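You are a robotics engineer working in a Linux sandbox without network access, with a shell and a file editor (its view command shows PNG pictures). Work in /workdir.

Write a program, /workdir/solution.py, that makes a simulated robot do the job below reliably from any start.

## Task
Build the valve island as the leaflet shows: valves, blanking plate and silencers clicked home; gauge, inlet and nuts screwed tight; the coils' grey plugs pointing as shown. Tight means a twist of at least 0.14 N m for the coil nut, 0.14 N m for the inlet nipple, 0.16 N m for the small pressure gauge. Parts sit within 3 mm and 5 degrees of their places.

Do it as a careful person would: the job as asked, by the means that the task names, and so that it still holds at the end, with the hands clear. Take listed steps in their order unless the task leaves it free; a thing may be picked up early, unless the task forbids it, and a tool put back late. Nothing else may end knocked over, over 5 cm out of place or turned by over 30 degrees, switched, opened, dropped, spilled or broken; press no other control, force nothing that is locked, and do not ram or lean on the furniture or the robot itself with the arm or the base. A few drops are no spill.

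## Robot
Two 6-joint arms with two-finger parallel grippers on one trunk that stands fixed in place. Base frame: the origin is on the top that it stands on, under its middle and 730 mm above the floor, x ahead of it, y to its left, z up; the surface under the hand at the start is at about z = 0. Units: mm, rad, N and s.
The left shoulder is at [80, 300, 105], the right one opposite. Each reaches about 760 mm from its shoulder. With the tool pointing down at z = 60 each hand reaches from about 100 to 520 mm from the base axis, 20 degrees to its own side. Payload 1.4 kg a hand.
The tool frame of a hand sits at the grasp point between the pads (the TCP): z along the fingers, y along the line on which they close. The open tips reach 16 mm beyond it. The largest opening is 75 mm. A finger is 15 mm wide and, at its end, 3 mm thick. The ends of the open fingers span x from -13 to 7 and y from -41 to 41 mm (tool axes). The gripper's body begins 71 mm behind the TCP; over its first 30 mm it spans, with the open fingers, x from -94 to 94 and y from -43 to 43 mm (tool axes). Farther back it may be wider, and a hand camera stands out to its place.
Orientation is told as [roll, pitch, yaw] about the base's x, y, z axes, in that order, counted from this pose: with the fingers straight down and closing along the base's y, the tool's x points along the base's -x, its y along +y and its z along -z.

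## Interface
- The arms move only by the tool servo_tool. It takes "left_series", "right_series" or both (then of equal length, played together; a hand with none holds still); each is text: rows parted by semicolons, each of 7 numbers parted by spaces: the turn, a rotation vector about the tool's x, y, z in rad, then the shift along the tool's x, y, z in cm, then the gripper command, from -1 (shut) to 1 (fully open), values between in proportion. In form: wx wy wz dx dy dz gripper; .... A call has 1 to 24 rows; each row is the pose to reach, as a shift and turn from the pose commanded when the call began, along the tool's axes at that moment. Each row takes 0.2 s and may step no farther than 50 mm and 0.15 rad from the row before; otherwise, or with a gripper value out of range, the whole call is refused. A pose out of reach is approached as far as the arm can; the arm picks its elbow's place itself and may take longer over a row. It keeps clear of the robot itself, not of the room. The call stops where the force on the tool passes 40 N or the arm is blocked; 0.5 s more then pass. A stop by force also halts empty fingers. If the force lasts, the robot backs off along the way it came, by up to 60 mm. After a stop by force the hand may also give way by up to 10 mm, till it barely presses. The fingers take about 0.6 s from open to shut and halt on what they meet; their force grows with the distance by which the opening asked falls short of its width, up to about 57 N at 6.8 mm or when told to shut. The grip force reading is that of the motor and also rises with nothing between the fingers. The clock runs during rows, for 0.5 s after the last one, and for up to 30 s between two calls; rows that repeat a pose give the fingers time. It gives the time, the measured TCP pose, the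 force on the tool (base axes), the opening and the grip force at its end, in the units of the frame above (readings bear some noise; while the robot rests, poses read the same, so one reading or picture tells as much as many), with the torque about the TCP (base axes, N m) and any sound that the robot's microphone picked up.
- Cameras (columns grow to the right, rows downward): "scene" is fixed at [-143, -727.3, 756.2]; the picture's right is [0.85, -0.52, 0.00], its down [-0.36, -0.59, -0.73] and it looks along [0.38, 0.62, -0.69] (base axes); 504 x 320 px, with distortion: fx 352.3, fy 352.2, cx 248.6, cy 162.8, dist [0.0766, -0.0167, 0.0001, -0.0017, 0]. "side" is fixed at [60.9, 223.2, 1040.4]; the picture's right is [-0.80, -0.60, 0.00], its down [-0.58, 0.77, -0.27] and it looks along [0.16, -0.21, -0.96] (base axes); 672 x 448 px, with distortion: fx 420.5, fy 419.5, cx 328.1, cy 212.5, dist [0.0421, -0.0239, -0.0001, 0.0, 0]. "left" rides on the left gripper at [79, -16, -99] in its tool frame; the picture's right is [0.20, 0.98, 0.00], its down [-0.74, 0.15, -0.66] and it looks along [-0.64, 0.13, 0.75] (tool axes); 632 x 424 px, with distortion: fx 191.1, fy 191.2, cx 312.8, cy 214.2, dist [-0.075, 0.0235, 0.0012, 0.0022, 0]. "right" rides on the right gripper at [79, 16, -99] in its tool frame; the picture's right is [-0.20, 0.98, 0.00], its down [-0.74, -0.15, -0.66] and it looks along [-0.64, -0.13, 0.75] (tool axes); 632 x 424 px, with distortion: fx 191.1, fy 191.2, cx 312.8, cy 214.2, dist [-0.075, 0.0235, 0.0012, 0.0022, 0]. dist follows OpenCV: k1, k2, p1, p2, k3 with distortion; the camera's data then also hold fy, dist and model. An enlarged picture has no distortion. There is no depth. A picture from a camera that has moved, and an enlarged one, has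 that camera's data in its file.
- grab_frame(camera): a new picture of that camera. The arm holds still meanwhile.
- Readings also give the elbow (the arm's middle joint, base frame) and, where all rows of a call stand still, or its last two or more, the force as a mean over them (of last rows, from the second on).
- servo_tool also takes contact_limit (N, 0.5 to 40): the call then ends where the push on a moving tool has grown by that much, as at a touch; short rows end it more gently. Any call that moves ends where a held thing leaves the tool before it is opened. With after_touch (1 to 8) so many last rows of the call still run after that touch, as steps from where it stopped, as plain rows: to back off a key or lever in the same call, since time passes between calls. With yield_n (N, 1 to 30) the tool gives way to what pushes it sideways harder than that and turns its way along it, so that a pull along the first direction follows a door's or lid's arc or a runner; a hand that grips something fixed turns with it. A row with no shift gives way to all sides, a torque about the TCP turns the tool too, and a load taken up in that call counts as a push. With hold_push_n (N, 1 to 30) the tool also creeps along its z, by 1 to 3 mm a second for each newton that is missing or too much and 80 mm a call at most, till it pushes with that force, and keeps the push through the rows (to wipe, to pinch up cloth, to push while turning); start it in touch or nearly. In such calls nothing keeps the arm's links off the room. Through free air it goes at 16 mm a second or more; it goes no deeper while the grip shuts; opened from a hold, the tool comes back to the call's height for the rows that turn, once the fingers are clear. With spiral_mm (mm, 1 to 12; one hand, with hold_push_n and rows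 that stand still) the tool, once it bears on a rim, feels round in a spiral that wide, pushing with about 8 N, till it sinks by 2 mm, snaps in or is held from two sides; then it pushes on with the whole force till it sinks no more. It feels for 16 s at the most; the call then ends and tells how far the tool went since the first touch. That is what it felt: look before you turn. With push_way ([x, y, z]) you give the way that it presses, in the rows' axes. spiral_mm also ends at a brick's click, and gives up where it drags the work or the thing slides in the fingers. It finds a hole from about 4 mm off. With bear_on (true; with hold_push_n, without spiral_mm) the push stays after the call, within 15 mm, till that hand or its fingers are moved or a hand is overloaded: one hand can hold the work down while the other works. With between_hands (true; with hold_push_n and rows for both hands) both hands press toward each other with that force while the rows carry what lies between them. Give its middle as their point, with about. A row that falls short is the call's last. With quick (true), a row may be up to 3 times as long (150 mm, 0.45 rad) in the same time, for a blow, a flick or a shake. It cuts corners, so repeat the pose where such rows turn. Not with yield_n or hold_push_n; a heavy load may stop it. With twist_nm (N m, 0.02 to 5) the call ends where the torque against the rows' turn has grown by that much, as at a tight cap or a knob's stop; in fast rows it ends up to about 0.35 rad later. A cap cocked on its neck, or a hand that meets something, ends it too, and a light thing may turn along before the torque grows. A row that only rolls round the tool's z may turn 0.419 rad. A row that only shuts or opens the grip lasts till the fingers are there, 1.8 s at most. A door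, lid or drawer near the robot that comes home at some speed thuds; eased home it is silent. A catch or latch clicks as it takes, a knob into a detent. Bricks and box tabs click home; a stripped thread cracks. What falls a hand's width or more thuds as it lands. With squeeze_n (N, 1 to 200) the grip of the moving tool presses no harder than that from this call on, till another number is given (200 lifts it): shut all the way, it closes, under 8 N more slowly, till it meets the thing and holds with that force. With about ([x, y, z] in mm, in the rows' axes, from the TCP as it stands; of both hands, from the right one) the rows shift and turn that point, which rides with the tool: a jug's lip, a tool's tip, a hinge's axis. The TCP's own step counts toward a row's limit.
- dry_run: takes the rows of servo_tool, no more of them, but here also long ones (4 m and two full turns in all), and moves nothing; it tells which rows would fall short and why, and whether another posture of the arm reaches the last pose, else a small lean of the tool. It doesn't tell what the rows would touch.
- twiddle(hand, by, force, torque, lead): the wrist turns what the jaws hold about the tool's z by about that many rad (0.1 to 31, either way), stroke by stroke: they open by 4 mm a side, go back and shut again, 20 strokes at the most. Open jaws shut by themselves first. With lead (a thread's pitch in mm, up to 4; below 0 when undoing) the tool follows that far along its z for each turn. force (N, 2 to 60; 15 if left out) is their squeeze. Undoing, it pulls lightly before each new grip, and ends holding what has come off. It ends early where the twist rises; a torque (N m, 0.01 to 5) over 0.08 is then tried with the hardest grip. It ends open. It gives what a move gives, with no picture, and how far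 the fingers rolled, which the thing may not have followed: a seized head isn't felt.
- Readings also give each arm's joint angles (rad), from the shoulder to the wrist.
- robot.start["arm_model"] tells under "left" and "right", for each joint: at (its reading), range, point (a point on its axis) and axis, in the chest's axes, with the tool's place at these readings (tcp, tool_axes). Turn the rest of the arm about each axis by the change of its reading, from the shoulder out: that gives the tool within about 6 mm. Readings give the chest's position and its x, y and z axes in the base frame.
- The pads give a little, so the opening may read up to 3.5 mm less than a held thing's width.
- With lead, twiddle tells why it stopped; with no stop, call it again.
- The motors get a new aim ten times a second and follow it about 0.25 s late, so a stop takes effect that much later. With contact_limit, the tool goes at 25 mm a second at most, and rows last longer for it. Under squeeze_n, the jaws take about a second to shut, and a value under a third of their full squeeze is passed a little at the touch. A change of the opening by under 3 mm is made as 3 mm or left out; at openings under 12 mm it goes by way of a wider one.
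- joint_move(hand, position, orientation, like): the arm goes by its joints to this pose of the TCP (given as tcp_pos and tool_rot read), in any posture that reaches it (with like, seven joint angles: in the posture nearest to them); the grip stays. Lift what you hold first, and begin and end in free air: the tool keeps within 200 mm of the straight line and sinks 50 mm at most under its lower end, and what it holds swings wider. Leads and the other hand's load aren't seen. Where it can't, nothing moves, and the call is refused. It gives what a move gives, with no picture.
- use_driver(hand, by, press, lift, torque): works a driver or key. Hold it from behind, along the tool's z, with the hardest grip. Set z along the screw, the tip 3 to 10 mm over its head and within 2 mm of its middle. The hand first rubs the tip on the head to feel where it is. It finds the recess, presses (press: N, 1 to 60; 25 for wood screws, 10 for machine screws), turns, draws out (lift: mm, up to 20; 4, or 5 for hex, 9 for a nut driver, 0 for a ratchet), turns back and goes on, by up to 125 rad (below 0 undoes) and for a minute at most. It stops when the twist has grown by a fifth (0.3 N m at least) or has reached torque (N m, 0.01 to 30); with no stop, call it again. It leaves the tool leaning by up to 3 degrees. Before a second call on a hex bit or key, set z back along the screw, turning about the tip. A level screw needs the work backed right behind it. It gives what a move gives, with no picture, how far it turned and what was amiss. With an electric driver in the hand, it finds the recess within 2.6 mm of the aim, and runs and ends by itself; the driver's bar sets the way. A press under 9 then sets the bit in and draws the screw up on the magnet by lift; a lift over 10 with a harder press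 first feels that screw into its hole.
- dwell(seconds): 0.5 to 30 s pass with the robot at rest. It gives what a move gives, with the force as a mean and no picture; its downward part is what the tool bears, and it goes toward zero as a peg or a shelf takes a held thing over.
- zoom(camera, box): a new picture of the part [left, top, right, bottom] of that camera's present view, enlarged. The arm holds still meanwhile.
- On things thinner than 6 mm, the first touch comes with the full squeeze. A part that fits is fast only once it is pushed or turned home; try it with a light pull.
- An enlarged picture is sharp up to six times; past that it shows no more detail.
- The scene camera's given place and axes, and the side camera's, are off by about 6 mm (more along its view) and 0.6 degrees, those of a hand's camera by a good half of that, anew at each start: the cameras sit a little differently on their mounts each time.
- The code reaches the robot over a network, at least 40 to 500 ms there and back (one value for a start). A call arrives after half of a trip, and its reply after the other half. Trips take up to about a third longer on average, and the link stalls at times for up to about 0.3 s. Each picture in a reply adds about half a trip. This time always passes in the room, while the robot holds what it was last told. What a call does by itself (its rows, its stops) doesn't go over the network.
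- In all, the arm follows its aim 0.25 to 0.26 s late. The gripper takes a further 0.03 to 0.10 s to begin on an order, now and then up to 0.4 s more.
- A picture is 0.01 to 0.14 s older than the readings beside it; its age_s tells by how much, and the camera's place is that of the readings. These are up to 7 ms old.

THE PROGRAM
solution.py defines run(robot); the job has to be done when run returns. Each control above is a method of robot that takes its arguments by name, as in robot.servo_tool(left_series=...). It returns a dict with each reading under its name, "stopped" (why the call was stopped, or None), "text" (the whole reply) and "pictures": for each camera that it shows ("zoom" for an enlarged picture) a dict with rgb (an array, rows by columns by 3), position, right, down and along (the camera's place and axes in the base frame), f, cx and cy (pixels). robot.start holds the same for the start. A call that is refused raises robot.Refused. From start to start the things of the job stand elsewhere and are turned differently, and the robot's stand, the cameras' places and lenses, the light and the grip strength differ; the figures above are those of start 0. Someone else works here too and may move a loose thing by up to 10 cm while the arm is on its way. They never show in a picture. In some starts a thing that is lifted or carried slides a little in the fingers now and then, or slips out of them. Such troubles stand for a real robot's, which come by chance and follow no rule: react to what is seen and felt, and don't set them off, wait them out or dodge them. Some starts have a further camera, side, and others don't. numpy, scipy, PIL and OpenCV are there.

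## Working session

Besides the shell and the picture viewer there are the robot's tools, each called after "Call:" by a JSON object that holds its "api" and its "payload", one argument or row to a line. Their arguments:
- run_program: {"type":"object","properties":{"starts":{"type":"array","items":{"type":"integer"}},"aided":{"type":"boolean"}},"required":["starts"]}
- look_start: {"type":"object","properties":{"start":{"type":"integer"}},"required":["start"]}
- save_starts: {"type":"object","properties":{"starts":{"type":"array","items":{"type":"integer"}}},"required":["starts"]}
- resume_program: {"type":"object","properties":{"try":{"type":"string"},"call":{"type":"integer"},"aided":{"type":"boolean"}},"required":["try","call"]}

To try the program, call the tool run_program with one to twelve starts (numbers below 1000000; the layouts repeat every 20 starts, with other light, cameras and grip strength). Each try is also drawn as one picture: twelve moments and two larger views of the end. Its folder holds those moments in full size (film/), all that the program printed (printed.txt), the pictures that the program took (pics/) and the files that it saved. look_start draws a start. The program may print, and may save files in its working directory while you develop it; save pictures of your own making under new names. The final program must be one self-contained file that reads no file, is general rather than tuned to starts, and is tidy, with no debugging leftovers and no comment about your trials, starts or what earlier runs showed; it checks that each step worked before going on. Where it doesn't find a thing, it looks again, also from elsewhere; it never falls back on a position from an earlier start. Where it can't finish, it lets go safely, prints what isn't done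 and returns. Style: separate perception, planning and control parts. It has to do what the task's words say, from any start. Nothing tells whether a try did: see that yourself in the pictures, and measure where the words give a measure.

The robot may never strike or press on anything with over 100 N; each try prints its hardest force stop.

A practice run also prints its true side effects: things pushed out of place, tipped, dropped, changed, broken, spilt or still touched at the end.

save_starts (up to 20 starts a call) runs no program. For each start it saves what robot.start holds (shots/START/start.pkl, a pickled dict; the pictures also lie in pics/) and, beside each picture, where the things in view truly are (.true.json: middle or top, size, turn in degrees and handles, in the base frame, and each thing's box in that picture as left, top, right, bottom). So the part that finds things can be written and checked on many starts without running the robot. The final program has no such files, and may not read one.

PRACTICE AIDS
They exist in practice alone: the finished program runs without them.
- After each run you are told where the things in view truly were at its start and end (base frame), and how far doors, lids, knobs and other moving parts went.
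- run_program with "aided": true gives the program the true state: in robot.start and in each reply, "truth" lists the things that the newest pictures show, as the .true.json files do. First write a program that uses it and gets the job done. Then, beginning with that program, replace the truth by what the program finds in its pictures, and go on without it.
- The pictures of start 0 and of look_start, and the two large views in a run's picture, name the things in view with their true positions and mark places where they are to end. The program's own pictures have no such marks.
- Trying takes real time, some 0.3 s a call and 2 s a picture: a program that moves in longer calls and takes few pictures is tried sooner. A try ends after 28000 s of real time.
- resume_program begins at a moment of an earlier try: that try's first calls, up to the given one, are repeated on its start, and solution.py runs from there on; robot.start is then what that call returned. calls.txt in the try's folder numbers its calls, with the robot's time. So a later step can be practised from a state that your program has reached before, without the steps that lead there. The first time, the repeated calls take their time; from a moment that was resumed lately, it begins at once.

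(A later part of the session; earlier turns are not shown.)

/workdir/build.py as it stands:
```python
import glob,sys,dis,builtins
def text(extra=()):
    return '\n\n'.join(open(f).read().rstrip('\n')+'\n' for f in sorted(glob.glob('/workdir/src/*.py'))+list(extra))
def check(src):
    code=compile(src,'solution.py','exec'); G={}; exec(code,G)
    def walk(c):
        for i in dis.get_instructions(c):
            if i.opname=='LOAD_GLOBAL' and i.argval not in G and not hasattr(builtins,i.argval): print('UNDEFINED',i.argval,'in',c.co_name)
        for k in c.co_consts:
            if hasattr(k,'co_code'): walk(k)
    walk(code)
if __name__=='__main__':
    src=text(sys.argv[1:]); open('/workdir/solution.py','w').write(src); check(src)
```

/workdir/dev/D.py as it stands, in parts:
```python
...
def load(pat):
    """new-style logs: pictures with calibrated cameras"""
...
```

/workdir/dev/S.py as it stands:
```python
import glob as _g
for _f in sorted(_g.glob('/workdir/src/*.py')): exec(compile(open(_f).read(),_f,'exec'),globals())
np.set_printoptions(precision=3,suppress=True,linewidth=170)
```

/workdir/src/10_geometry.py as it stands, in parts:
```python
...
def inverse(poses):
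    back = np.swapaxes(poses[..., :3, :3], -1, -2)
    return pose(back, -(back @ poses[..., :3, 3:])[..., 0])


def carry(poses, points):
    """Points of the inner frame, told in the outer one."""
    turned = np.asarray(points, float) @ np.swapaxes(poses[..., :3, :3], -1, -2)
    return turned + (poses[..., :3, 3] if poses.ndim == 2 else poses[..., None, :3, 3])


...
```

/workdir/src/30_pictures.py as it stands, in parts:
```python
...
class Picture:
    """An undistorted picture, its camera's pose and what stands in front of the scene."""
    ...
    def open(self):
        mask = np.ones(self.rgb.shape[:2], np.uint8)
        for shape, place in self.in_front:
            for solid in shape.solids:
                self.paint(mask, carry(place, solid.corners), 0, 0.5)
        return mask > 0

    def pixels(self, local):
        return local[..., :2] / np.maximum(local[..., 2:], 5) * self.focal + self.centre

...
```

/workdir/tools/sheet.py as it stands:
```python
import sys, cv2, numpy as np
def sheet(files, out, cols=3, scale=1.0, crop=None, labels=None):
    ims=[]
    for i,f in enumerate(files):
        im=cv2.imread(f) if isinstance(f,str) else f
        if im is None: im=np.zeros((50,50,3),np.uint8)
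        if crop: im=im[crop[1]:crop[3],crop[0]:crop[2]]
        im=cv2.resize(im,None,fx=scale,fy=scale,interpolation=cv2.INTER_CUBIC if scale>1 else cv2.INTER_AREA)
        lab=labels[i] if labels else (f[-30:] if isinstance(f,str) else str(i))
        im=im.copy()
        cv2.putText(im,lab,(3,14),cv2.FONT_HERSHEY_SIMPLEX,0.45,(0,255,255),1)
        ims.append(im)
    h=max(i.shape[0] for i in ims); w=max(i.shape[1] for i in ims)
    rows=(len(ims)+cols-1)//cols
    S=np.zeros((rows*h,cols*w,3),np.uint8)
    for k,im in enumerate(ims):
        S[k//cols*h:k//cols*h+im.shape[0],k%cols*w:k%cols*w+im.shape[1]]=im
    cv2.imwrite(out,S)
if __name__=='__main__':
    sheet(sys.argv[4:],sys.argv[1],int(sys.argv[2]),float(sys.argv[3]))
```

```bash
cd /workdir && python build.py dev/log.py dev/x.py && cat > dev/t7.py <<'E'
from D import *
import pickle
outs=[]
for n in range(9,19):
    f=glob.glob(f'/workdir/runs/03[89]_start{n}/leaf.pkl')[0]; L,place=pickle.load(open(f,'rb'))
    k=3; W,H=420*k,300*k
    u,v=np.meshgrid(np.arange(W),np.arange(H)); y=210-u/k; t=1-v/H
    pts=carry(place,np.stack([149*t,y,1+258*t],-1).reshape(-1,3))
    acc=np.zeros((H,W,3),np.uint8); best=np.full((H,W),1e9)
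    for hand in ([0,6][n%2],):
      for data,cam in L[hand:hand+6]:
        P=Picture(data,cam,np.ones(3)); C=carry(inverse(cam),pts); px=P.pixels(C).reshape(H,W,2).astype(np.float32)
        h,w=P.rgb.shape[:2]; d=np.maximum(abs(px[...,0]-w/2)/w,abs(px[...,1]-h/2)/h)
        im=cv2.remap(np.ascontiguousarray(P.rgb[...,::-1]),px[...,0],px[...,1],cv2.INTER_CUBIC); m=(d<best)&(d<.5); acc[m]=im[m]; best[m]=d[m]
    cv2.imwrite(f'/tmp/leaf{n}.png',acc)
E
cd dev && python t7.py && cd .. && python tools/sheet.py /tmp/leafA.png 2 0.75 /tmp/leaf{9,10,11,12}.png
```

```text
(no output)
```

View /tmp/leafA.png

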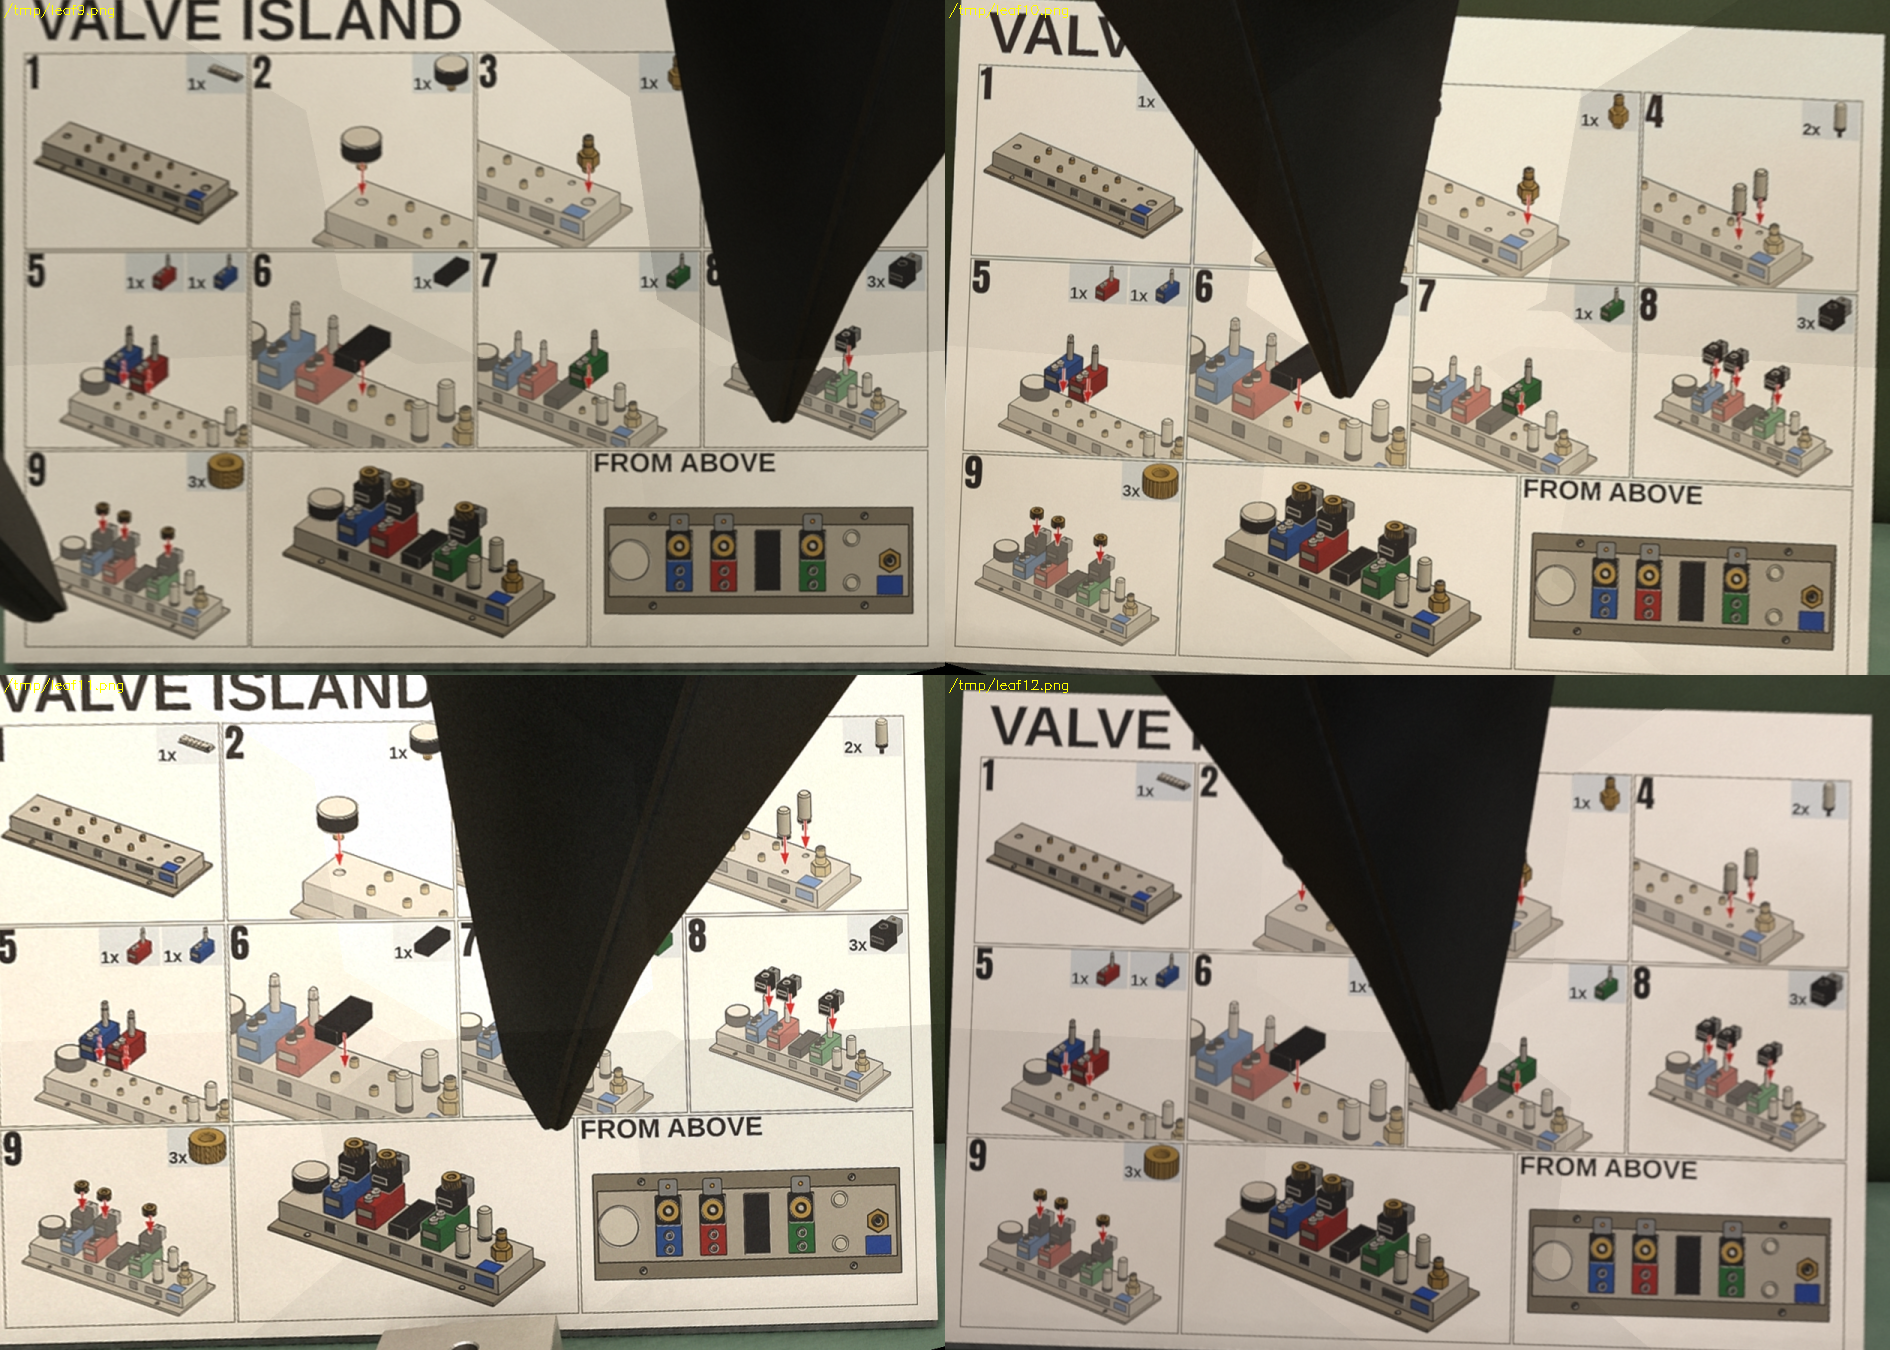

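```bash
cd /workdir && python tools/sheet.py /tmp/leafB.png 3 0.45 /tmp/leaf{13,14,15,16,17,18}.png
```

```text
(no output)
```

View /tmp/leafB.png

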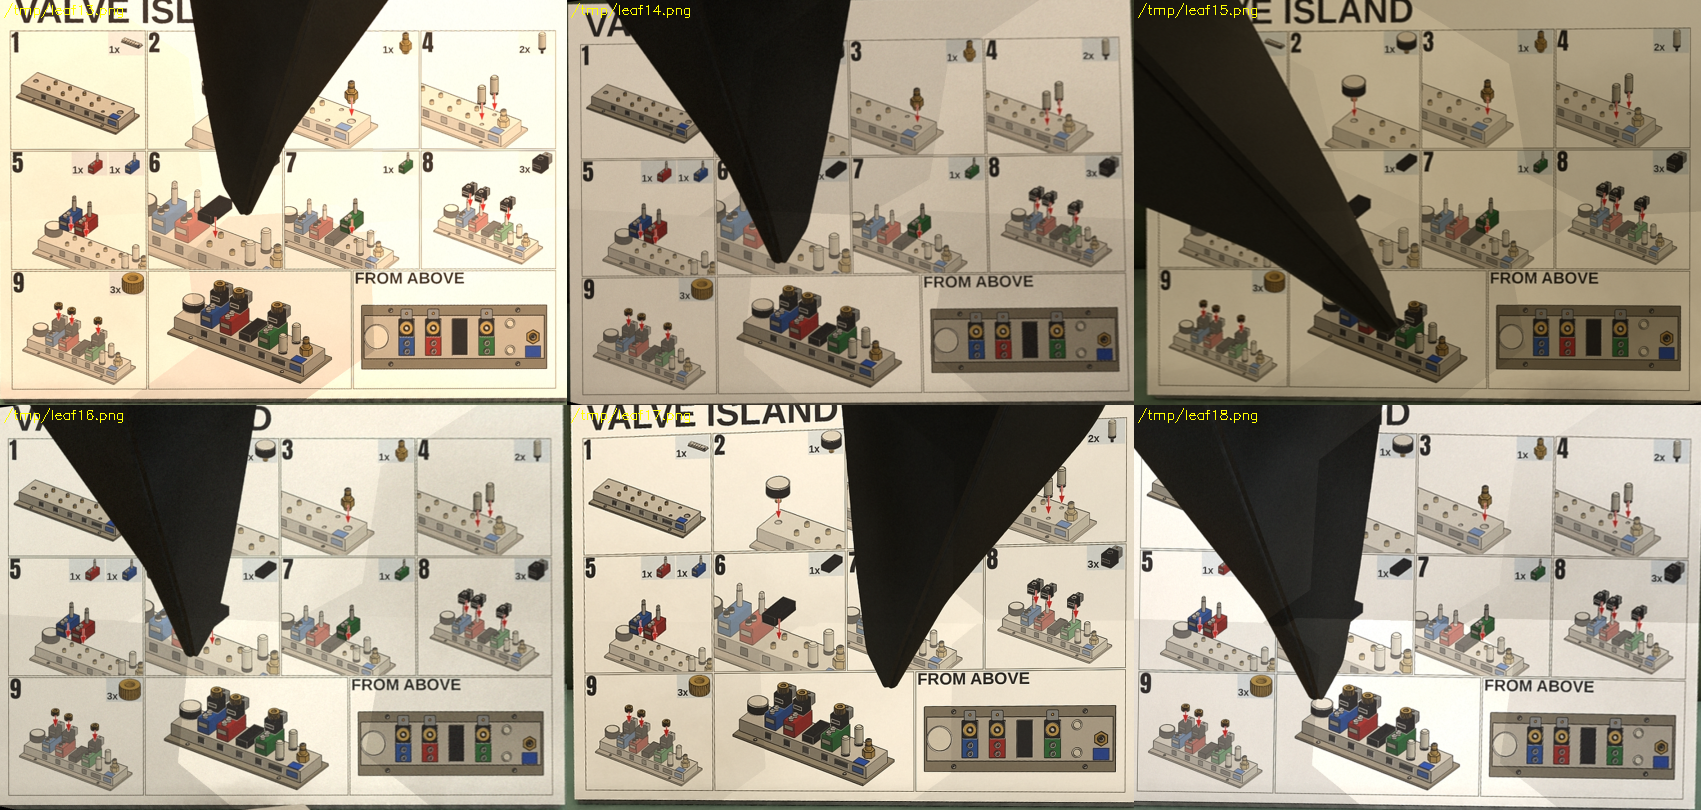

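```bash
cd /workdir; cat src/60_arm.py src/65_handling.py
```

```text
# ======================================================================================
# Control: one arm
# ======================================================================================

OPEN = 75.0
STIFFNESS = np.array([80, 80, 80, 10, 10, 10]) * 1e3   # of each joint, N mm / rad
FRICTION = np.array([4, 10, 8, 6, 6, 7]) * 1e-3        # by which each joint trails its aim


def camera_pose(data):
    left, _, right = np.linalg.svd(np.array([data["right"], data["down"], data["along"]]).T)
    return pose(left @ right, data["position"])


class Setback(Exception):
    """A step went wrong; the job takes it up again from how things stand."""


class Stuck(Exception):
    """The job can't go on."""


class Lost(Setback):
    """A part, or the manifold, is not where it was thought to be."""

    def __init__(self, thing):
        super().__init__(f"the {thing.kind.name if thing.kind else 'manifold'} is not where it was")
        self.thing = thing


class Arm:
    """Joint values are as the motors read them; poses are true ones, as far as calibrated."""

    def __init__(self, robot, hand):
        self.robot, self.hand = robot, hand
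        self.side = 1 if hand == "left" else -1
        self.base = self.foot = np.array([60.0, 300.0 * self.side, 0.0])
        self.note(robot.start)
        self.start_rates = jacobian(self.base, self.joints)[:3]
        self.aim, self.opening = self.joints.copy(), OPEN
        self.lens = robot.start["pictures"][hand]
        self.given_mount = inverse(forward(self.base, self.joints)) @ camera_pose(self.lens)
        self.mount, self.errors = self.given_mount, np.zeros(6)
        self.gains = white_balance([self.lens["rgb"]])
        self.parking, self.heard = folded(0.2 * self.side), ""
        self.mishaps = []                 # postures in which the present step has gone wrong

    def note(self, reply):
        def reading(name):
            return np.array(reply[f"{self.hand}_{name}"], float)
        rotation = Rotation.from_euler("xyz", reading("tool_rot")).as_matrix()
        self.joints = backward(self.base, pose(rotation, reading("tcp_pos")) @ TOOL_DOWN)
        self.gap, self.force, self.moment = float(reading("finger_gap")), reading("contact_force"), reading("moment")
        self.reply = reply
        return reply

    @property
    def tool(self):
        return self.tool_at(self.joints)

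    def tool_at(self, joints):
        return forward(self.foot, joints + self.errors)

    def joints_for(self, tools):
        return backward(self.foot, tools) - self.errors

    def play(self, rows, **options):
        """Sends joint aims, one for each fifth of a second."""
        rows = np.clip(rows, JOINT_LOW, JOINT_HIGH)
        for first in range(0, len(rows), 24):
            part = rows[first:first + 24]
            steps = between(forward(self.foot, self.aim), forward(self.foot, part))
            grip = np.full(len(part), self.opening / OPEN * 2 - 1)
            text = "; ".join(" ".join(f"{number:.5f}" for number in row)
                             for row in np.c_[steps[:, 3:], steps[:, :3] / 10, grip])
            try:
                reply = self.note(self.robot.servo_tool(**{f"{self.hand}_series": text}, **options))
            except self.robot.Refused as refusal:
                raise Setback(f"a move was refused: {refusal}") from refusal
            self.heard += reply["text"]
            if "out of reach" in reply["text"]:
                reply["stopped"] = "out of reach"
            if reply["stopped"]:
                self.take_up()
                break
            self.aim = part[-1].copy()
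        return reply

    def anchor(self):
        """Tells the robot the aim as a whole; rows only tell its changes, and their errors add up."""
        tool = forward(self.base, self.aim) @ TOOL_DOWN
        with suppress(self.robot.Refused):
            self.note(self.robot.joint_move(
                hand=self.hand, position=tool[:3, 3].tolist(),
                orientation=Rotation.from_matrix(tool[:3, :3]).as_euler("xyz").tolist(),
                like=[float(angle) for angle in self.reply[f"{self.hand}_joint angles"]]))

    def take_up(self):
        """Makes the pose that the arm has reached its aim."""
        self.aim = self.joints.copy()
        self.anchor()

    def follow(self, path, pace=35.0, hold=1, **options):
        """Goes along a dense path of joints at `pace` mm a row, easing in and out."""
        path = np.vstack([self.aim, path])
        if not np.isfinite(path).all():
            raise Setback("a pose is out of reach")
        tools = forward(self.foot, path)
        steps = between(tools[:-1], tools[1:])
        cost = np.maximum(norm(steps[:, :3]) / pace, norm(steps[:, 3:]) / min(0.135, pace / 120))
        marks = np.r_[0, np.cumsum(cost + 1e-9)]
        count = int(np.ceil(marks[-1] + 1.5))
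        speeds = np.minimum(1, np.minimum(np.arange(1, count + 1) / 2, np.arange(count, 0, -1) / 3))
        rows = np.array([np.interp(speeds.cumsum() / speeds.sum() * marks[-1], marks, column)
                         for column in path.T]).T
        return self.play(np.vstack([rows] + [rows[-1]] * hold), **options)

    def swing(self, joints, **options):
        return self.follow(np.linspace(self.aim, joints, 30), **options)

    def lead_for(self, joints, force=(0, 0, 0), torque=(0, 0, 0), point=None):
        """How far the aim has to lead these joints for a force at a point, and a torque (N mm)."""
        lever = np.zeros(3) if point is None else point - self.tool_at(joints)[:3, 3]
        load = np.r_[force, np.cross(lever, force) + torque]
        return jacobian(self.foot, joints + self.errors).T @ load / STIFFNESS

    def trace(self, tools, pace=12.0, lead=0.0, **options):
        """Goes through tool poses from where the arm is, with each joint led by its friction."""
        path = np.vstack([self.joints, self.joints_for(tools)])
        reached = np.isfinite(path).all(1)
        if not reached[1:].any():
            raise Setback("a pose is out of reach")
        path, lead = path[reached], np.broadcast_to(lead, (len(tools), 6))[reached[1:]]
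        recent = path[1:] - path[np.maximum(np.arange(1, len(path)) - 4, 0)]
        return self.follow(path[1:] + FRICTION * np.tanh(recent / 0.0015) + lead, pace, **options)

    def glide(self, tool, pace=12.0, **options):
        start = self.tool
        return self.trace(start @ as_pose(np.linspace(0, 1, 13)[1:, None] * between(start, tool)), pace, **options)

    def rise(self, height):
        return self.glide(moved(self.tool, height * Z))

    def relax(self):
        """Takes the aim back to where the arm is, so that it presses on nothing."""
        return self.swing(self.joints.copy(), pace=10.0)

    def set_opening(self, opening, **options):
        self.opening = float(np.clip(opening, 0, OPEN))
        return self.play([self.aim] * 2, **options)

    def shoot(self, point=None, span=60.0, box=None):
        """A picture of `span` mm to each side of a point, or of a box of the camera's view."""
        camera = self.tool @ self.mount
        width, height = self.lens["rgb"].shape[1::-1]
        if box is None:
            local = carry(inverse(camera), point)
            slope = local[:2] / max(local[2], 20)
            bend = 1 + np.polyval([self.lens["dist"][1], self.lens["dist"][0], 0], min(slope @ slope, 2))
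            middle = slope * bend * self.lens["f"] + [self.lens["cx"], self.lens["cy"]]
            half = np.clip(span * self.lens["f"] * norm(local) / max(local[2], 20) ** 2, 36, 200)
            half = np.array([1.5, 1]) * 2 * round(half / 2)
            middle = np.rint(middle).clip(half, [width, height] - half)
            box = (*(middle - half), *(middle + half))
        data = self.robot.zoom(camera=self.hand, box=[int(edge) for edge in box])["pictures"]["zoom"]
        picture = Picture(data, camera, self.gains)
        picture.arm, picture.joints, picture.data = self, self.joints.copy(), data
        picture.in_front = [(hand_in_view(round(self.gap, 1)), inverse(self.mount))]
        return picture
# ======================================================================================
# Control: sliding the manifold; picking parts up and setting them down
# ======================================================================================

SLIDING_FORCE, SLIDING_TORQUE, SLIDING_LIFT = 5.0, 350.0, 8.0


class Handler:
    def __init__(self, cell):
        self.cell, self.scene = cell, cell.scene

    def slide_manifold(self, slide):
        arm, manifold, relief = slide.arm, self.scene.manifold, self.cell.relief(slide.arm)
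        arm.set_opening(OPEN)
        self.cell.go(arm, hover_over(arm, manifold.place @ slide.grasp, relief, LIFT, 10), relief)
        fit = self.scene.fit_island(arm.shoot(manifold.centre, 80))
        if fit.share > 0.6 and MANIFOLD.apart(fit.place, manifold.place) < 10:
            tools = fit.place @ inverse(slide.path[0]) @ slide.path @ slide.grasp
            arm.glide(moved(tools[0], 0.8 * LIFT * Z))
            arm.glide(tools[0])
            arm.set_opening(0, squeeze_n=200)
            if arm.gap > 0.9 * MANIFOLD_WIDTH:
                self.drag(arm, tools)
            self.scene.move_manifold(levelled(arm.tool @ inverse(slide.grasp)))
            self.release(arm, OPEN)
        self.cell.find_manifold_again(arm)

    @staticmethod
    def drag(arm, tools):
        """Goes through the poses in a few stages, each led against the table's friction."""
        effort = 1.0
        for stage in np.array_split(tools[1:], 3) + [tools[-1:]]:
            way = stage[-1][:3, 3] - arm.tool[:3, 3]
            angle = yaw_of(stage[-1] @ inverse(arm.tool))
            size = max(np.hypot(norm(way), 75 * angle), 3)
            lead = arm.lead_for(arm.joints_for(stage[-1]), effort * SLIDING_FORCE * way / size + SLIDING_LIFT * Z,
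                                effort * SLIDING_TORQUE * 75 * angle / size * Z)
            if arm.trace(stage, 8.0, lead)["stopped"]:
                return
            short = (stage[-1][:3, 3] - arm.tool[:3, 3]) @ way + 75 ** 2 * angle * yaw_of(stage[-1] @ inverse(arm.tool))
            effort = np.clip(effort + short / size / 20, 0.3, 2.5)

    def hover(self, move, place, least=LIFT):
        """Goes to over the grasp of the part at that pose, with the part or to take it."""
        arm, relief = move.arm, self.cell.relief(move.arm)
        if move.part.state != "held":
            arm.set_opening(opening_for(move.width, move.play))
        self.cell.go(arm, hover_over(arm, place @ move.grasp, relief, least, 9, move.load), relief, move.load)
        arm.anchor()

    def approach(self, move):
        """Opens the hand over the part; returns the part's pose as this hand sees it."""
        arm, part, planned = move.arm, move.part, move.part.place
        self.hover(move, planned)
        picture = arm.shoot(part.centre, 1.3 * part.shape.radius + 12)
        fit = self.scene.refit(part, [picture], 0.02 + 0.04 * part.surprises)
        if not certain(fit):
            raise Lost(part)
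        self.scene.lay(part, fit.place)
        apart, tool = part.shape.apart(planned, part.place), part.shape.nearest(part.place, planned) @ move.grasp
        if apart > 14 or apart > 6 and np.isinf(
                strain(arm, tool[None], np.array([move.width]), self.cell.relief(arm, [part]), play=move.play)[0]):
            part.surprises += 1
            raise Setback(f"the {part.kind.name} lies otherwise than thought")
        return part.shape.nearest(levelled_part(part.kind, fit.place), planned)

    def close_on(self, move, place):
        """Goes down along the pads and shuts the fingers on the part at that pose."""
        arm, tool = move.arm, place @ move.grasp
        arm.glide(moved(tool, min(LIFT, arm.tool[2, 3] - tool[2, 3] - 3) * way_out(tool)))
        stopped = arm.glide(tool)["stopped"]
        if stopped:
            arm.rise(LIFT)
            raise Setback(f"the {arm.hand} arm was stopped: {stopped}")
        arm.set_opening(0, squeeze_n=200)
        if not -4 < arm.gap - move.width < 3.5:
            self.release(arm, opening_for(max(move.width, arm.gap), move.play))
            raise Lost(move.part)
        move.part.state, move.part.surprises = "held", 0

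    def pick(self, move):
        arm, move.origin = move.arm, self.approach(move)
        self.close_on(move, move.origin)
        lifted = moved(move.origin @ move.grasp, LIFT * Z)
        arm.glide(lifted)
        if not move.holds:
            raise Lost(move.part)
        if arm.tool[2, 3] < lifted[2, 3] - LIFT / 2:
            self.scene.lay(move.part, move.origin)
            self.release(arm, opening_for(move.width, move.play))
            raise Setback(f"the {move.part.kind.name} doesn't come up")

    def see_held(self, move, picture):
        """Measures how the part sits in the hand."""
        arm, part = move.arm, move.part
        part.place = arm.tool @ inverse(move.grasp)
        if not move.holds:
            raise Lost(part)
        fit = fit_held(part, arm.tool, picture, self.scene.around(part.centre, 100))
        if fit.share > 0.45:
            part.place, move.grasp = fit.place, inverse(fit.place) @ arm.tool

    def set_down(self, move):
        arm, part = move.arm, move.part
        self.hover(move, move.goal, 15)
        centre = carry(arm.tool @ inverse(move.grasp), part.shape.centre)
        self.see_held(move, arm.shoot(centre, 1.3 * part.shape.radius + 5))
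        tool = move.goal @ move.grasp
        arm.glide(moved(tool, 12 * Z))
        for depth in (4, 8, 12):
            arm.glide(moved(tool, -depth * Z), 5.0)
            if arm.tool[2, 3] > tool[2, 3] - depth + 1.5:
                break
        arm.glide(moved(tool, (arm.tool[2, 3] - tool[2, 3]) * Z), 5.0)
        self.scene.lay(part, move.rest)
        self.release(arm, opening_for(move.width, 2), opening_for(move.width, 2), opening_for(move.width, 5.5))

    @staticmethod
    def release(arm, *openings):
        """Opens, in steps where a part may have to settle between the fingers, and rises."""
        arm.relax()
        for opening in openings:
            arm.set_opening(opening)
        arm.rise(LIFT)

    def let_go(self, arm):
        """Lowers whatever the hand holds until it bears on something, and opens."""
        while arm.gap > 4 and arm.tool[2, 3] > TIP + 10:
            goal = moved(arm.tool, -10 * Z)
            arm.glide(goal, 5.0)
            if arm.tool[2, 3] > goal[2, 3] + 4:
                break
        self.release(arm, opening_for(arm.gap, 5))

    def recover(self, move, setback):
        """Puts a held part back where it came from, and looks for what is not where it was."""
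        arm, part = move.arm, move.part
        lost = setback.thing if isinstance(setback, Lost) else None
        if part.state == "held":
            part.place = arm.tool @ inverse(move.grasp)
            arm.relax()
            arm.rise(max(LIFT, move.seat.travel + 10 if move.seat else 0))
        if lost is self.scene.manifold:
            self.cell.find_manifold_again(arm, move.load)
        if part.state == "held" and move.holds:
            move.goal = move.rest = move.origin
            self.set_down(move)
        elif part.state == "held" or lost is part:
            self.scene.parts.remove(part)
            arm.set_opening(OPEN)
            self.cell.search([part.centre])
```

```bash
cd /workdir && cat src/67_fitting.py src/68_screwing.py; cat dev/x.py
```

```text
# ======================================================================================
# Control: fitting a held part to its seat
# ======================================================================================

RUN_UP = 18.0                                            # the stroke begins this far over the mouth
RUN_IN = np.array([10, 10, 10, 12, 12, 12]) * 1e-3       # and this much farther back in each joint
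MOUTH = 1.3                                              # a part this far below its first touch is in


class Fitter:
    """Takes one held part home."""

    def __init__(self, handler, move, fast=False):
        self.handler, self.cell, self.scene = handler, handler.cell, handler.scene
        self.move, self.arm, self.part, self.seat = move, move.arm, move.part, move.seat
        self.way, self.aside = inverse(self.frame) @ move.goal, np.zeros(2)
        move.play = SEAT_PLAY
        self.fast = fast                  # it has snapped in, got tight, or gone down

    @property
    def frame(self):
        return self.scene.manifold.place @ self.seat.centred

    @property
    def standing(self):
        """The part's pose in its seat's frame, with look-alike turns taken out."""
        return inverse(self.frame) @ self.arm.tool @ inverse(self.move.grasp) @ inverse(self.way)

    def tool_for(self, height, aside=(0, 0)):
        return self.frame @ shift(*aside, height) @ self.way @ self.move.grasp

    def sight(self):
        """Measures part and manifold in one picture; returns the part's shift from its seat."""
        picture = self.arm.shoot(carry(self.frame, [0, 0, 8 + self.standing[2, 3] / 2]), 50)
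        self.handler.see_held(self.move, picture)
        self.sight_manifold(picture)
        return self.standing[:3, 3]

    def sight_manifold(self, picture):
        fit = self.scene.fit_island(picture)
        if fit.share < 0.5:
            raise Lost(self.scene.manifold)
        self.scene.move_manifold(fit.place)

    def stroke(self, aside):
        """Comes down onto the seat with every joint under way, so that the stroke repeats."""
        arm, travel = self.arm, self.seat.travel
        heights = np.r_[np.linspace(travel + RUN_UP, travel + 1.5, 12), travel - np.arange(1, 9)]
        path = arm.joints_for(np.array([self.tool_for(height, aside) for height in heights]))
        reached = joint_margin(path) > 0
        if not reached[9:].all():
            raise Setback("the seat is out of reach")
        path[:9][~reached[:9]] = path[reached.argmax()]
        path += np.sign(path[0] - path[11]) * RUN_IN * np.clip(1 - np.arange(len(path)) / 11, 0, 1)[:, None]
        if self.standing[2, 3] < travel + 5:
            arm.rise(0.6 * RUN_UP)
        arm.glide(arm.tool_at(path[0]))
        arm.trace(arm.tool_at(path[1:]), 4.0)

    def feel_round(self):
        arm = self.arm
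        arm.relax()
        arm.play([arm.aim] * 2, hold_push_n=6, spiral_mm=3, push_way=[float(part) for part in -arm.tool[2, :3]])
        arm.take_up()

    def enter(self):
        """Strokes, each corrected by where the last one landed, till the part is in the mouth."""
        def inside():
            depth = self.seat.travel - MOUTH - height
            return depth > 0 and norm(off) < 2 + depth

        self.sight()
        for strokes in range(8):
            before = self.scene.manifold.place.copy()
            self.stroke(self.aside)
            if not self.move.holds:
                return
            *off, height = self.sight()
            if inside():
                return
            self.aside -= np.array(off) * min(0.9, (3 if strokes else 6) / norm(off))
            if norm(off) < 3 and strokes:
                self.feel_round()
                *off, height = self.sight()
                if inside():
                    return
            self.scene.move_manifold(before)
        raise Setback(f"the {self.part.kind.name} doesn't enter")

    def push(self, force):
        arm = self.arm
        goal = arm.joints_for(self.tool_for(self.standing[2, 3] - 1))
        lead = arm.lead_for(goal, -force * self.frame[:3, 2], point=carry(self.frame, [0, 0, 20]))
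        arm.swing(goal + lead, pace=6.0, hold=2)

    def click_in(self):
        self.arm.heard = ""
        for force in (8, 15, 21, 26, 29, 31):
            self.push(force)
            if "click" in self.arm.heard or "snap" in self.arm.heard:
                return True
            self.sight()
        return False

    def slide_on(self):
        for _ in range(6):
            self.arm.glide(self.tool_for(max(self.standing[2, 3] - 16, -3), self.aside), 5.0)
            if self.sight()[2] < 3.2:
                return True
        return False

    def make_fast(self):
        """Takes the part from the mouth of its seat home, and lets go."""
        part, width = self.part, self.move.width
        try:
            if self.move.holds and self.seat.way == "screw":
                width = max(width, self.seat.wrench[1])
                self.fast |= Screwer(self).screw_in()
            elif self.move.holds:
                self.fast |= self.click_in() if self.seat.way == "click" else self.slide_on()
        except Setback as setback:
            print(f"{part.kind.name}: {setback}")
        part.place, part.state, part.seat = self.frame @ self.way, "fitted", self.seat
        self.handler.release(self.arm, opening_for(width, SEAT_PLAY))

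    def pictures(self):
        yield self.arm.shoot(self.part.centre, 50)
        yield from self.cell.views_of(self.arm, self.part.centre, 150, 50)

    def inspect(self):
        """The part's pose in its seat's frame, as the first picture that shows it there tells."""
        for picture in self.pictures():
            try:
                self.sight_manifold(picture)
            except Lost:
                self.cell.find_manifold_again(self.arm)
                continue
            fit = self.scene.fit_seated(self.part, picture)
            if fit.share > 0.55 and fit.share + fit.colour / 2 > 0.5:
                return inverse(self.frame) @ self.part.shape.nearest(fit.place, self.frame @ self.way)
        raise Lost(self.part)

    def is_home(self, place):
        if self.seat.way == "slide":
            return place[2, 3] < 2.5 and abs(yaw_of(place)) < 0.055
        return self.fast and place[2, 3] < (5 if self.seat.way == "click" else 2.5)

    def fit(self):
        self.handler.hover(self.move, self.move.goal, self.seat.travel + 12)
        self.enter()
        self.make_fast()
        self.make_sure()

    def make_sure(self):
        """Takes hold of the part again while it isn't seen to be home; tells if that was needed."""
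        for retakes in range(3):
            if self.is_home(self.inspect()):
                return retakes > 0
            self.handler.hover(self.move, self.frame @ self.way)
            place = self.inspect()
            if self.is_home(place):
                return retakes > 0
            self.handler.close_on(self.move, self.frame @ place)
            if not self.fast and place[2, 3] > self.seat.travel - MOUTH:
                self.enter()
            self.make_fast()
        if not (self.fast and self.inspect()[2, 3] < 4):
            raise Stuck(f"the {self.part.kind.name} doesn't go home")
        return True
# ======================================================================================
# Control: screwing a part in with the fingers
# ======================================================================================

ROLL, PITCH, SCREW_PLAY = 2.6, 1.0, 4.0
SNUG, PAD_FRICTION = 0.22, 0.4                           # N m at which a thread is down
TIGHTER = 2.4                                            # covers the joints' friction in the reading


class Screwer:
    """Turns the part that a fitter holds in the mouth of its seat."""

    def __init__(self, fitter):
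        self.fitter, self.arm, self.move, self.seat = fitter, fitter.arm, fitter.move, fitter.seat
        self.heading = yaw_of(fitter.way @ self.move.grasp @ TOOL_DOWN)
        self.back, self.on = self.roll_range()

    def tool_for(self, height, roll):
        """The upright tool on the seat's axis, rolled on from how it brought the part."""
        return self.fitter.frame @ on_table(0, 0, self.heading - roll, height) @ TOOL_DOWN

    def roll_range(self):
        """How far back and on the open hand can roll."""
        (height, width), rolls = self.seat.wrench, np.arange(-ROLL, ROLL + 0.01, 0.1)
        joints, middle = self.arm.joints_for(self.tool_for(height, rolls)), len(rolls) // 2
        fine = joint_margin(joints) > 0.04
        ends, rest = room_for(self.arm, joints[fine], opening_for(width, SCREW_PLAY),
                              self.fitter.cell.relief(self.arm, [self.move.part]))
        fine[fine] = (ends > 1) & (rest > 2.4)
        fine &= np.abs(joints[:, 5] - joints[middle, 5] - rolls) < 2
        return -0.1 * fine[:middle][::-1].cumprod().sum(), 0.1 * fine[middle + 1:].cumprod().sum()

    def grip(self, width, torque):
        """Shuts the fingers so that they slip at about this torque."""
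        self.arm.set_opening(0, squeeze_n=float(1000 * torque / (PAD_FRICTION * width)))
        if not self.move.holds:
            raise Lost(self.move.part)

    def regrip(self, height, width, torque, stroke):
        """Opens, rolls back and grips; returns the tool's pose, and the stroke that there is room for."""
        arm, share = self.arm, np.linspace(0, 1, 30)[1:]
        arm.relax()
        arm.set_opening(opening_for(width, SCREW_PLAY))
        now = yaw_of(inverse(self.tool_for(height, 0)) @ arm.tool)
        start = min(max(self.back, self.on - stroke), now)
        arm.trace(self.tool_for(height + 5 * np.sin(np.pi * share) ** 0.5, now + (start - now) * share), 20.0)
        self.grip(width, torque)
        with suppress(Lost):
            self.fitter.sight_manifold(arm.shoot(self.fitter.frame[:3, 3], 60))
        return self.tool_for(height, start), min(self.on - start, stroke)

    def twist(self, tool, angle, press=0.0):
        """Turns about the seat's axis; returns the tool's new pose."""
        arm, frame = self.arm, self.fitter.frame
        tools = frame @ turn(Z, -np.linspace(0, angle, 30)[1:]) @ inverse(frame) @ tool
        leads = [arm.lead_for(joints, -press * Z) for joints in arm.joints_for(tools)]
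        arm.trace(tools, 20.0, np.array(leads), hold=2)
        return tools[-1]

    def run_down(self):
        """Long strokes with a grip that slips once the part is down."""
        height, width, turned = self.fitter.standing[2, 3], self.move.width, 0.0
        lowest = max((self.fitter.way @ self.move.grasp)[2, 3], self.seat.wrench[0])
        tool, stroke = self.fitter.tool_for(height), self.on
        self.grip(width, SNUG)
        for _ in range(60):
            if stroke > 0.15:
                self.twist(tool, stroke, 2.0 * (turned < 2 * np.pi))
                turned += stroke
            left = height - PITCH * turned / (2 * np.pi)
            if self.arm.moment[2] > 0.6 * SNUG or left < -2:
                break
            tool, stroke = self.regrip(lowest + max(left, 0), width, SNUG, ROLL)

    def tighten(self):
        """Short turns with an ever firmer grip, till the twist is well over what counts as tight."""
        wanted, most = TIGHTER * self.seat.torque, 0.0
        for firmness in np.minimum(0.9 + 0.3 * np.arange(8), 2):
            tool, stroke = self.regrip(*self.seat.wrench, firmness * wanted, 1.2)
            for _ in range(round(stroke / 0.1)):
                tool = self.twist(tool, 0.1)
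                most = max(most, self.arm.moment[2])
                if most > wanted:
                    return True
        return most > 0.7 * wanted

    def screw_in(self):
        """Tells whether the part got tight."""
        self.run_down()
        return self.tighten()

import re
TW=[]
def flush():
    if TW: print('   ',' '.join(TW)); TW.clear()
def heard(arm):
    t=' | '.join(l for l in arm.reply['text'].split('\n') if not re.match(r'(time_s|left_|right_|chest|stops so far|(left|right) joints allow)',l)); return t[:120]
def wrap(cls,name,after,before=None):
    f=cls[name] if isinstance(cls,dict) else getattr(cls,name)
    def g(*a,**k):
        b=before and before(*a); r=f(*a,**k); after(r,b,*a); return r
    if isinstance(cls,dict): cls[name]=g
    else: setattr(cls,name,g)
G_=globals()
def _play(r,b,arm,rows):
    h=heard(arm)
    if h.strip() and not r['stopped']: TW.append('<%d %s>'%(NCALL[0],h))
wrap(Arm,'play',_play)
def _anch(r,b,arm):
    d=norm(arm.tool[:3,3]-b[0])
    if d>4: TW.append('DRIFT%.1f'%d)
    if arm.reply is b[1]: TW.append('ANCHOR REFUSED')
wrap(Arm,'anchor',_anch,lambda a:(a.tool[:3,3],a.reply))
def _refit(f,b,sc,part,pictures,*a):
    if len(pictures)==1: show('refit',pictures[0],[(part.shape,f.place)]); TW.append('refit %.2f %.2f d%.1f'%(f.share,f.colour,part.shape.apart(part.place,f.place)))
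wrap(Scene,'refit',_refit)
def _seated(f,b,sc,part,P):
    show('seated',P,[(part.shape,f.place)]); s=between(sc.manifold.place@part.seat.centred,f.place); TW.append('seated %.2f %.2f z%.1f yaw%.1f'%(f.share,f.colour,s[2],np.degrees(s[5])))
wrap(Scene,'fit_seated',_seated)
def _fi(f,b,sc,P):
    show('sight',P,[*sc.having('held'),(sc.island,f.place)])
    if f.share<.6: TW.append('ISLAND %.2f'%f.share)
wrap(Scene,'fit_island',_fi)
def _held(f,b,part,tool,P,*a):
    d=norm(carry(f.place,part.shape.centre)-part.centre); a=np.degrees(norm(between(part.place,f.place)[3:]))
    if f.share<.55 or d>4 or a>4: TW.append('HELD %.2f d%.1f a%.0f'%(f.share,d,a)); show('held',P,[(part.shape,f.place)])
wrap(G_,'fit_held',_held)
wrap(Fitter,'sight',lambda r,b,F:TW.append('(%.1f %.1f %.1f)'%tuple(r)))
wrap(Fitter,'push',lambda r,b,F,f:TW.append('p%d'%f))
wrap(Screwer,'twist',lambda r,b,F,t,a,*p:TW.append(('%.1f:'%a if a>.16 else '')+'%d'%(100*F.arm.moment[2])))
wrap(Fitter,'feel_round',lambda r,b,F:TW.append('FEEL'))
wrap(Screwer,'run_down',lambda r,b,F:TW.append('|'))
wrap(Arm,'set_opening',lambda r,b,a,o:o==0 and sys._getframe(2).f_code.co_name=='close_on' and TW.append('gap%.1f'%a.gap))
def _perf(J,m):
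    flush(); print('[%d t%d]'%(NCALL[0],time.time()-T0),m.part.kind.name,m.arm.hand[0],'SEAT' if m.seat else 'stage %s'%m.rest[:3,3].round(),'c%.0f w%.0f'%(m.cost,m.width),np.degrees([np.pi-tilt_of(m.part.place@m.grasp),np.pi-tilt_of(m.goal@m.grasp)]).round(),m.part.centre.round()); return m.seat
def _perfd(r,b,J,m):
    flush(); dump()
    save_state(J.cell,'s%d'%SEATS.index(m.seat) if m.seat and r else 'm%d'%NCALL[0])
wrap(Job,'perform',_perfd,_perf)
wrap(Job,'check_over',lambda r,b,J,p,*a:(print('check',p.kind.name,' '.join(TW)[:250]),TW.clear()))
wrap(Arm,'take_up',lambda *a:0,lambda a:TW.append('<<%d %s>>'%(NCALL[0],heard(a))))
wrap(Handler,'recover',lambda *a:0,lambda *a:flush())
wrap(Cell,'search',lambda r,b,c,*a:print('  searched [%d]'%NCALL[0],a and np.round(a[0]),'missing',[k.name for k in c.scene.missing()]))
def _sl(r,b,H,s):
    flush(); m=H.scene.manifold.place; print('slid',s.arm.hand[0],s.path[0][:2,3].round(),round(np.degrees(yaw_of(s.path[0]))),'->',s.path[-1][:2,3].round(),round(np.degrees(yaw_of(s.path[-1]))),'got',m[:2,3].round(),round(np.degrees(yaw_of(m))))
wrap(Handler,'slide_manifold',_sl)
wrap(Job,'berth_manifold',lambda r,b,J:save_state(J.cell,'b%d'%NCALL[0]))
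wrap(Cell,'explore',lambda r,b,c:(check_found(c.scene),save_state(c,'a')))
_go=Cell.go
def go(self,arm,joints,relief,load=None):
    try: return _go(self,arm,joints,relief,load)
    except Setback as e:
        flush(); print('  GO FAILED',e,arm.hand,arm.aim,joints,'by',sys._getframe(1).f_code.co_name); save_state(self,'go%d'%NCALL[0]); pickle.dump((arm.hand,joints,load),open('go%d.pkl'%NCALL[0],'wb')); raise
Cell.go=go
_run=run
def run(robot):
    try: _run(Counted(robot))
    except Exception as e:
        import traceback; flush(); print(traceback.format_exc()[-900:])
    finally: flush(); dump(); print('END',NCALL[0],'t',round(time.time()-T0),'cpu',round(time.process_time()),'mb',__import__('resource').getrusage(0).ru_maxrss>>10)
```

```bash
cd /workdir && grep -il crack runs/0{25,28,30,34,37}*/log.txt; grep -h " | " runs/037_start78/log.txt runs/037_start97/log.txt | cut -c1-900; cat runs/037_start78/printed.txt | head; tail -5 runs/037_start78/calls.txt | cut -c1-300
```

```text
    refit 0.93 0.61 d4.1 gap38.4 (0.9 -4.5 16.5) (2.7 1.9 7.4) (-0.0 0.2 3.3) 0.9:5 1.0:9 1.0:5 1.0:6 1.0:3 1.0:7 1.0:6 1.0:3 1.0:8 1.0:6 1.0:5 1.0:3 1.0:5 1.0:4 1.0:0 1.0:2 1.0:4 1.0:3 1.0:3 1.0:5 1.0:4 1.0:6 1.0:3 1.0:1 1.0:12 1.0:33 | 25 47 seated 0.96 0.26 z0.1 yaw0.5
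    refit 0.82 0.82 d3.6 gap10.6 (1.0 -3.2 17.9) (0.0 -0.1 5.3) 2.6:1 2.6:3 2.6:6 2.6:1 2.6:6 2.6:0 2.6:1 2.6:3 2.6:-2 2.6:18 | 38 seated 0.84 0.60 z-0.0 yaw-0.5
    refit 0.85 1.00 d3.4 gap19.8 (-0.3 3.5 21.4) (-0.2 0.0 4.4) 2.6:2 2.6:2 2.6:0 2.6:4 2.6:5 2.6:3 2.6:6 2.6:2 2.6:5 2.6:13 <<938 stopped in row 19 (right hand): the held thing left the tool; the commanded pose is now the measured one>> 2.6:-1 2.6:4 2.6:7 2.6:4 2.6:7 2.6:7 | 17 9 12 24 25 28 21 13 4 17 25 20 32 42 seated 0.79 0.66 z0.6 yaw-3.7
    refit 0.78 0.98 d2.9 gap19.5 (1.0 3.9 18.1) (-0.4 -0.1 4.4) 2.6:2 2.6:3 2.6:4 2.6:0 2.6:8 2.6:5 2.6:4 2.6:5 2.6:3 2.6:18 | 18 20 24 28 27 24 19 16 14 30 24 22 38 seated 0.81 0.70 z0.7 yaw3.3
    refit 0.81 0.97 d5.4 gap19.5 (-1.3 2.0 15.1) (-0.9 0.0 4.4) 2.6:4 2.6:5 2.6:3 2.6:4 2.6:7 2.6:4 2.6:4 2.6:-1 2.6:6 2.6:14 | 22 24 15 13 12 22 26 25 22 8 14 22 26 34 seated 0.82 0.62 z0.1 yaw-1.3
    refit 0.94 0.78 d1.5 gap38.4 (0.8 3.1 19.2) (-0.3 -0.9 4.2) 1.8:5 1.9:6 1.9:7 1.9:8 1.9:4 1.9:0 1.9:11 1.9:9 1.9:6 1.9:5 1.9:6 1.9:6 1.9:8 1.9:35 | 48 seated 0.95 0.43 z0.4 yaw-0.2
    refit 0.87 0.76 d4.6 gap10.5 (-2.2 2.8 20.7) (0.3 -0.3 6.0) 2.6:3 2.6:-2 2.6:1 2.6:5 2.6:-2 2.6:5 2.6:5 2.6:5 2.6:4 2.6:17 | -5 24 61 seated 0.81 0.70 z0.4 yaw-0.6
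    refit 0.80 0.98 d1.3 gap19.7 (-1.6 -3.8 19.9) (0.5 -0.7 4.9) 2.6:3 2.6:4 2.6:4 2.6:2 2.6:3 2.6:8 2.6:6 2.6:6 2.6:5 2.6:10 <<781 stopped in row 14 (right hand): the held thing left the tool; the commanded pose is now the measured one>> 2.6:-3 <<788 stopped in row 14 (right hand): the held thing left the tool; the commanded pose is now the measured one>> 2.6:-2 <<795 stopped in row 14 (right hand): the held thing left the tool; the commanded pose is now the measured one>> 2.6:-3 2.6:7 <<808 stopped in row 18 (right hand): the held thing left the tool; the commanded pose is now the measured one>> 2.6:-2 <<815 stopped in row 17 (right hand): the held thing left the tool; the commanded pose is now the measured one>> 2.6:0 <<822 stopped in row 18 (right hand): the held thing left the tool; the commanded pose is now the measured one>> 2.6:0 | 38 seated 0.80 0.72 z0.2 yaw-0.7
    refit 0.83 0.98 d1.3 gap19.6 (-1.4 -1.2 20.6) (0.2 0.1 4.1) 2.6:2 2.6:5 2.6:1 2.6:4 2.6:3 2.6:5 2.6:6 2.6:6 2.6:0 2.6:14 | 19 26 27 24 18 12 25 32 31 20 19 14 23 23 41 seated 0.84 0.52 z0.1 yaw-0.2
    refit 0.85 0.87 d8.3 gap19.7 (-2.4 1.9 20.4) (0.5 -0.0 4.2) 2.6:-1 2.6:7 2.6:6 2.6:4 2.6:-2 2.6:7 2.6:5 2.6:3 2.6:5 2.6:13 <<1075 stopped in row 18 (right hand): the held thing left the tool; the commanded pose is now the measured one>> 2.6:3 <<1082 stopped in row 14 (right hand): the held thing left the tool; the commanded pose is now the measured one>> 2.6:4 <<1089 stopped in row 18 (right hand): the held thing left the tool; the commanded pose is now the measured one>> 2.6:4 <<1096 stopped in row 18 (right hand): the held thing left the tool; the commanded pose is now the measured one>> 2.6:-2 <<1103 stopped in row 18 (right hand): the held thing left the tool; the commanded pose is now the measured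 one>> 2.6:-1 | 24 34 seated 0.80 0.85 z-0.2 yaw-5.4
1205 2630.6 s servo_tool
1206 2633.1 s servo_tool
1207 2634.1 s joint_move
1208 2634.5 s zoom
1209 2639.1 s servo_tool
```

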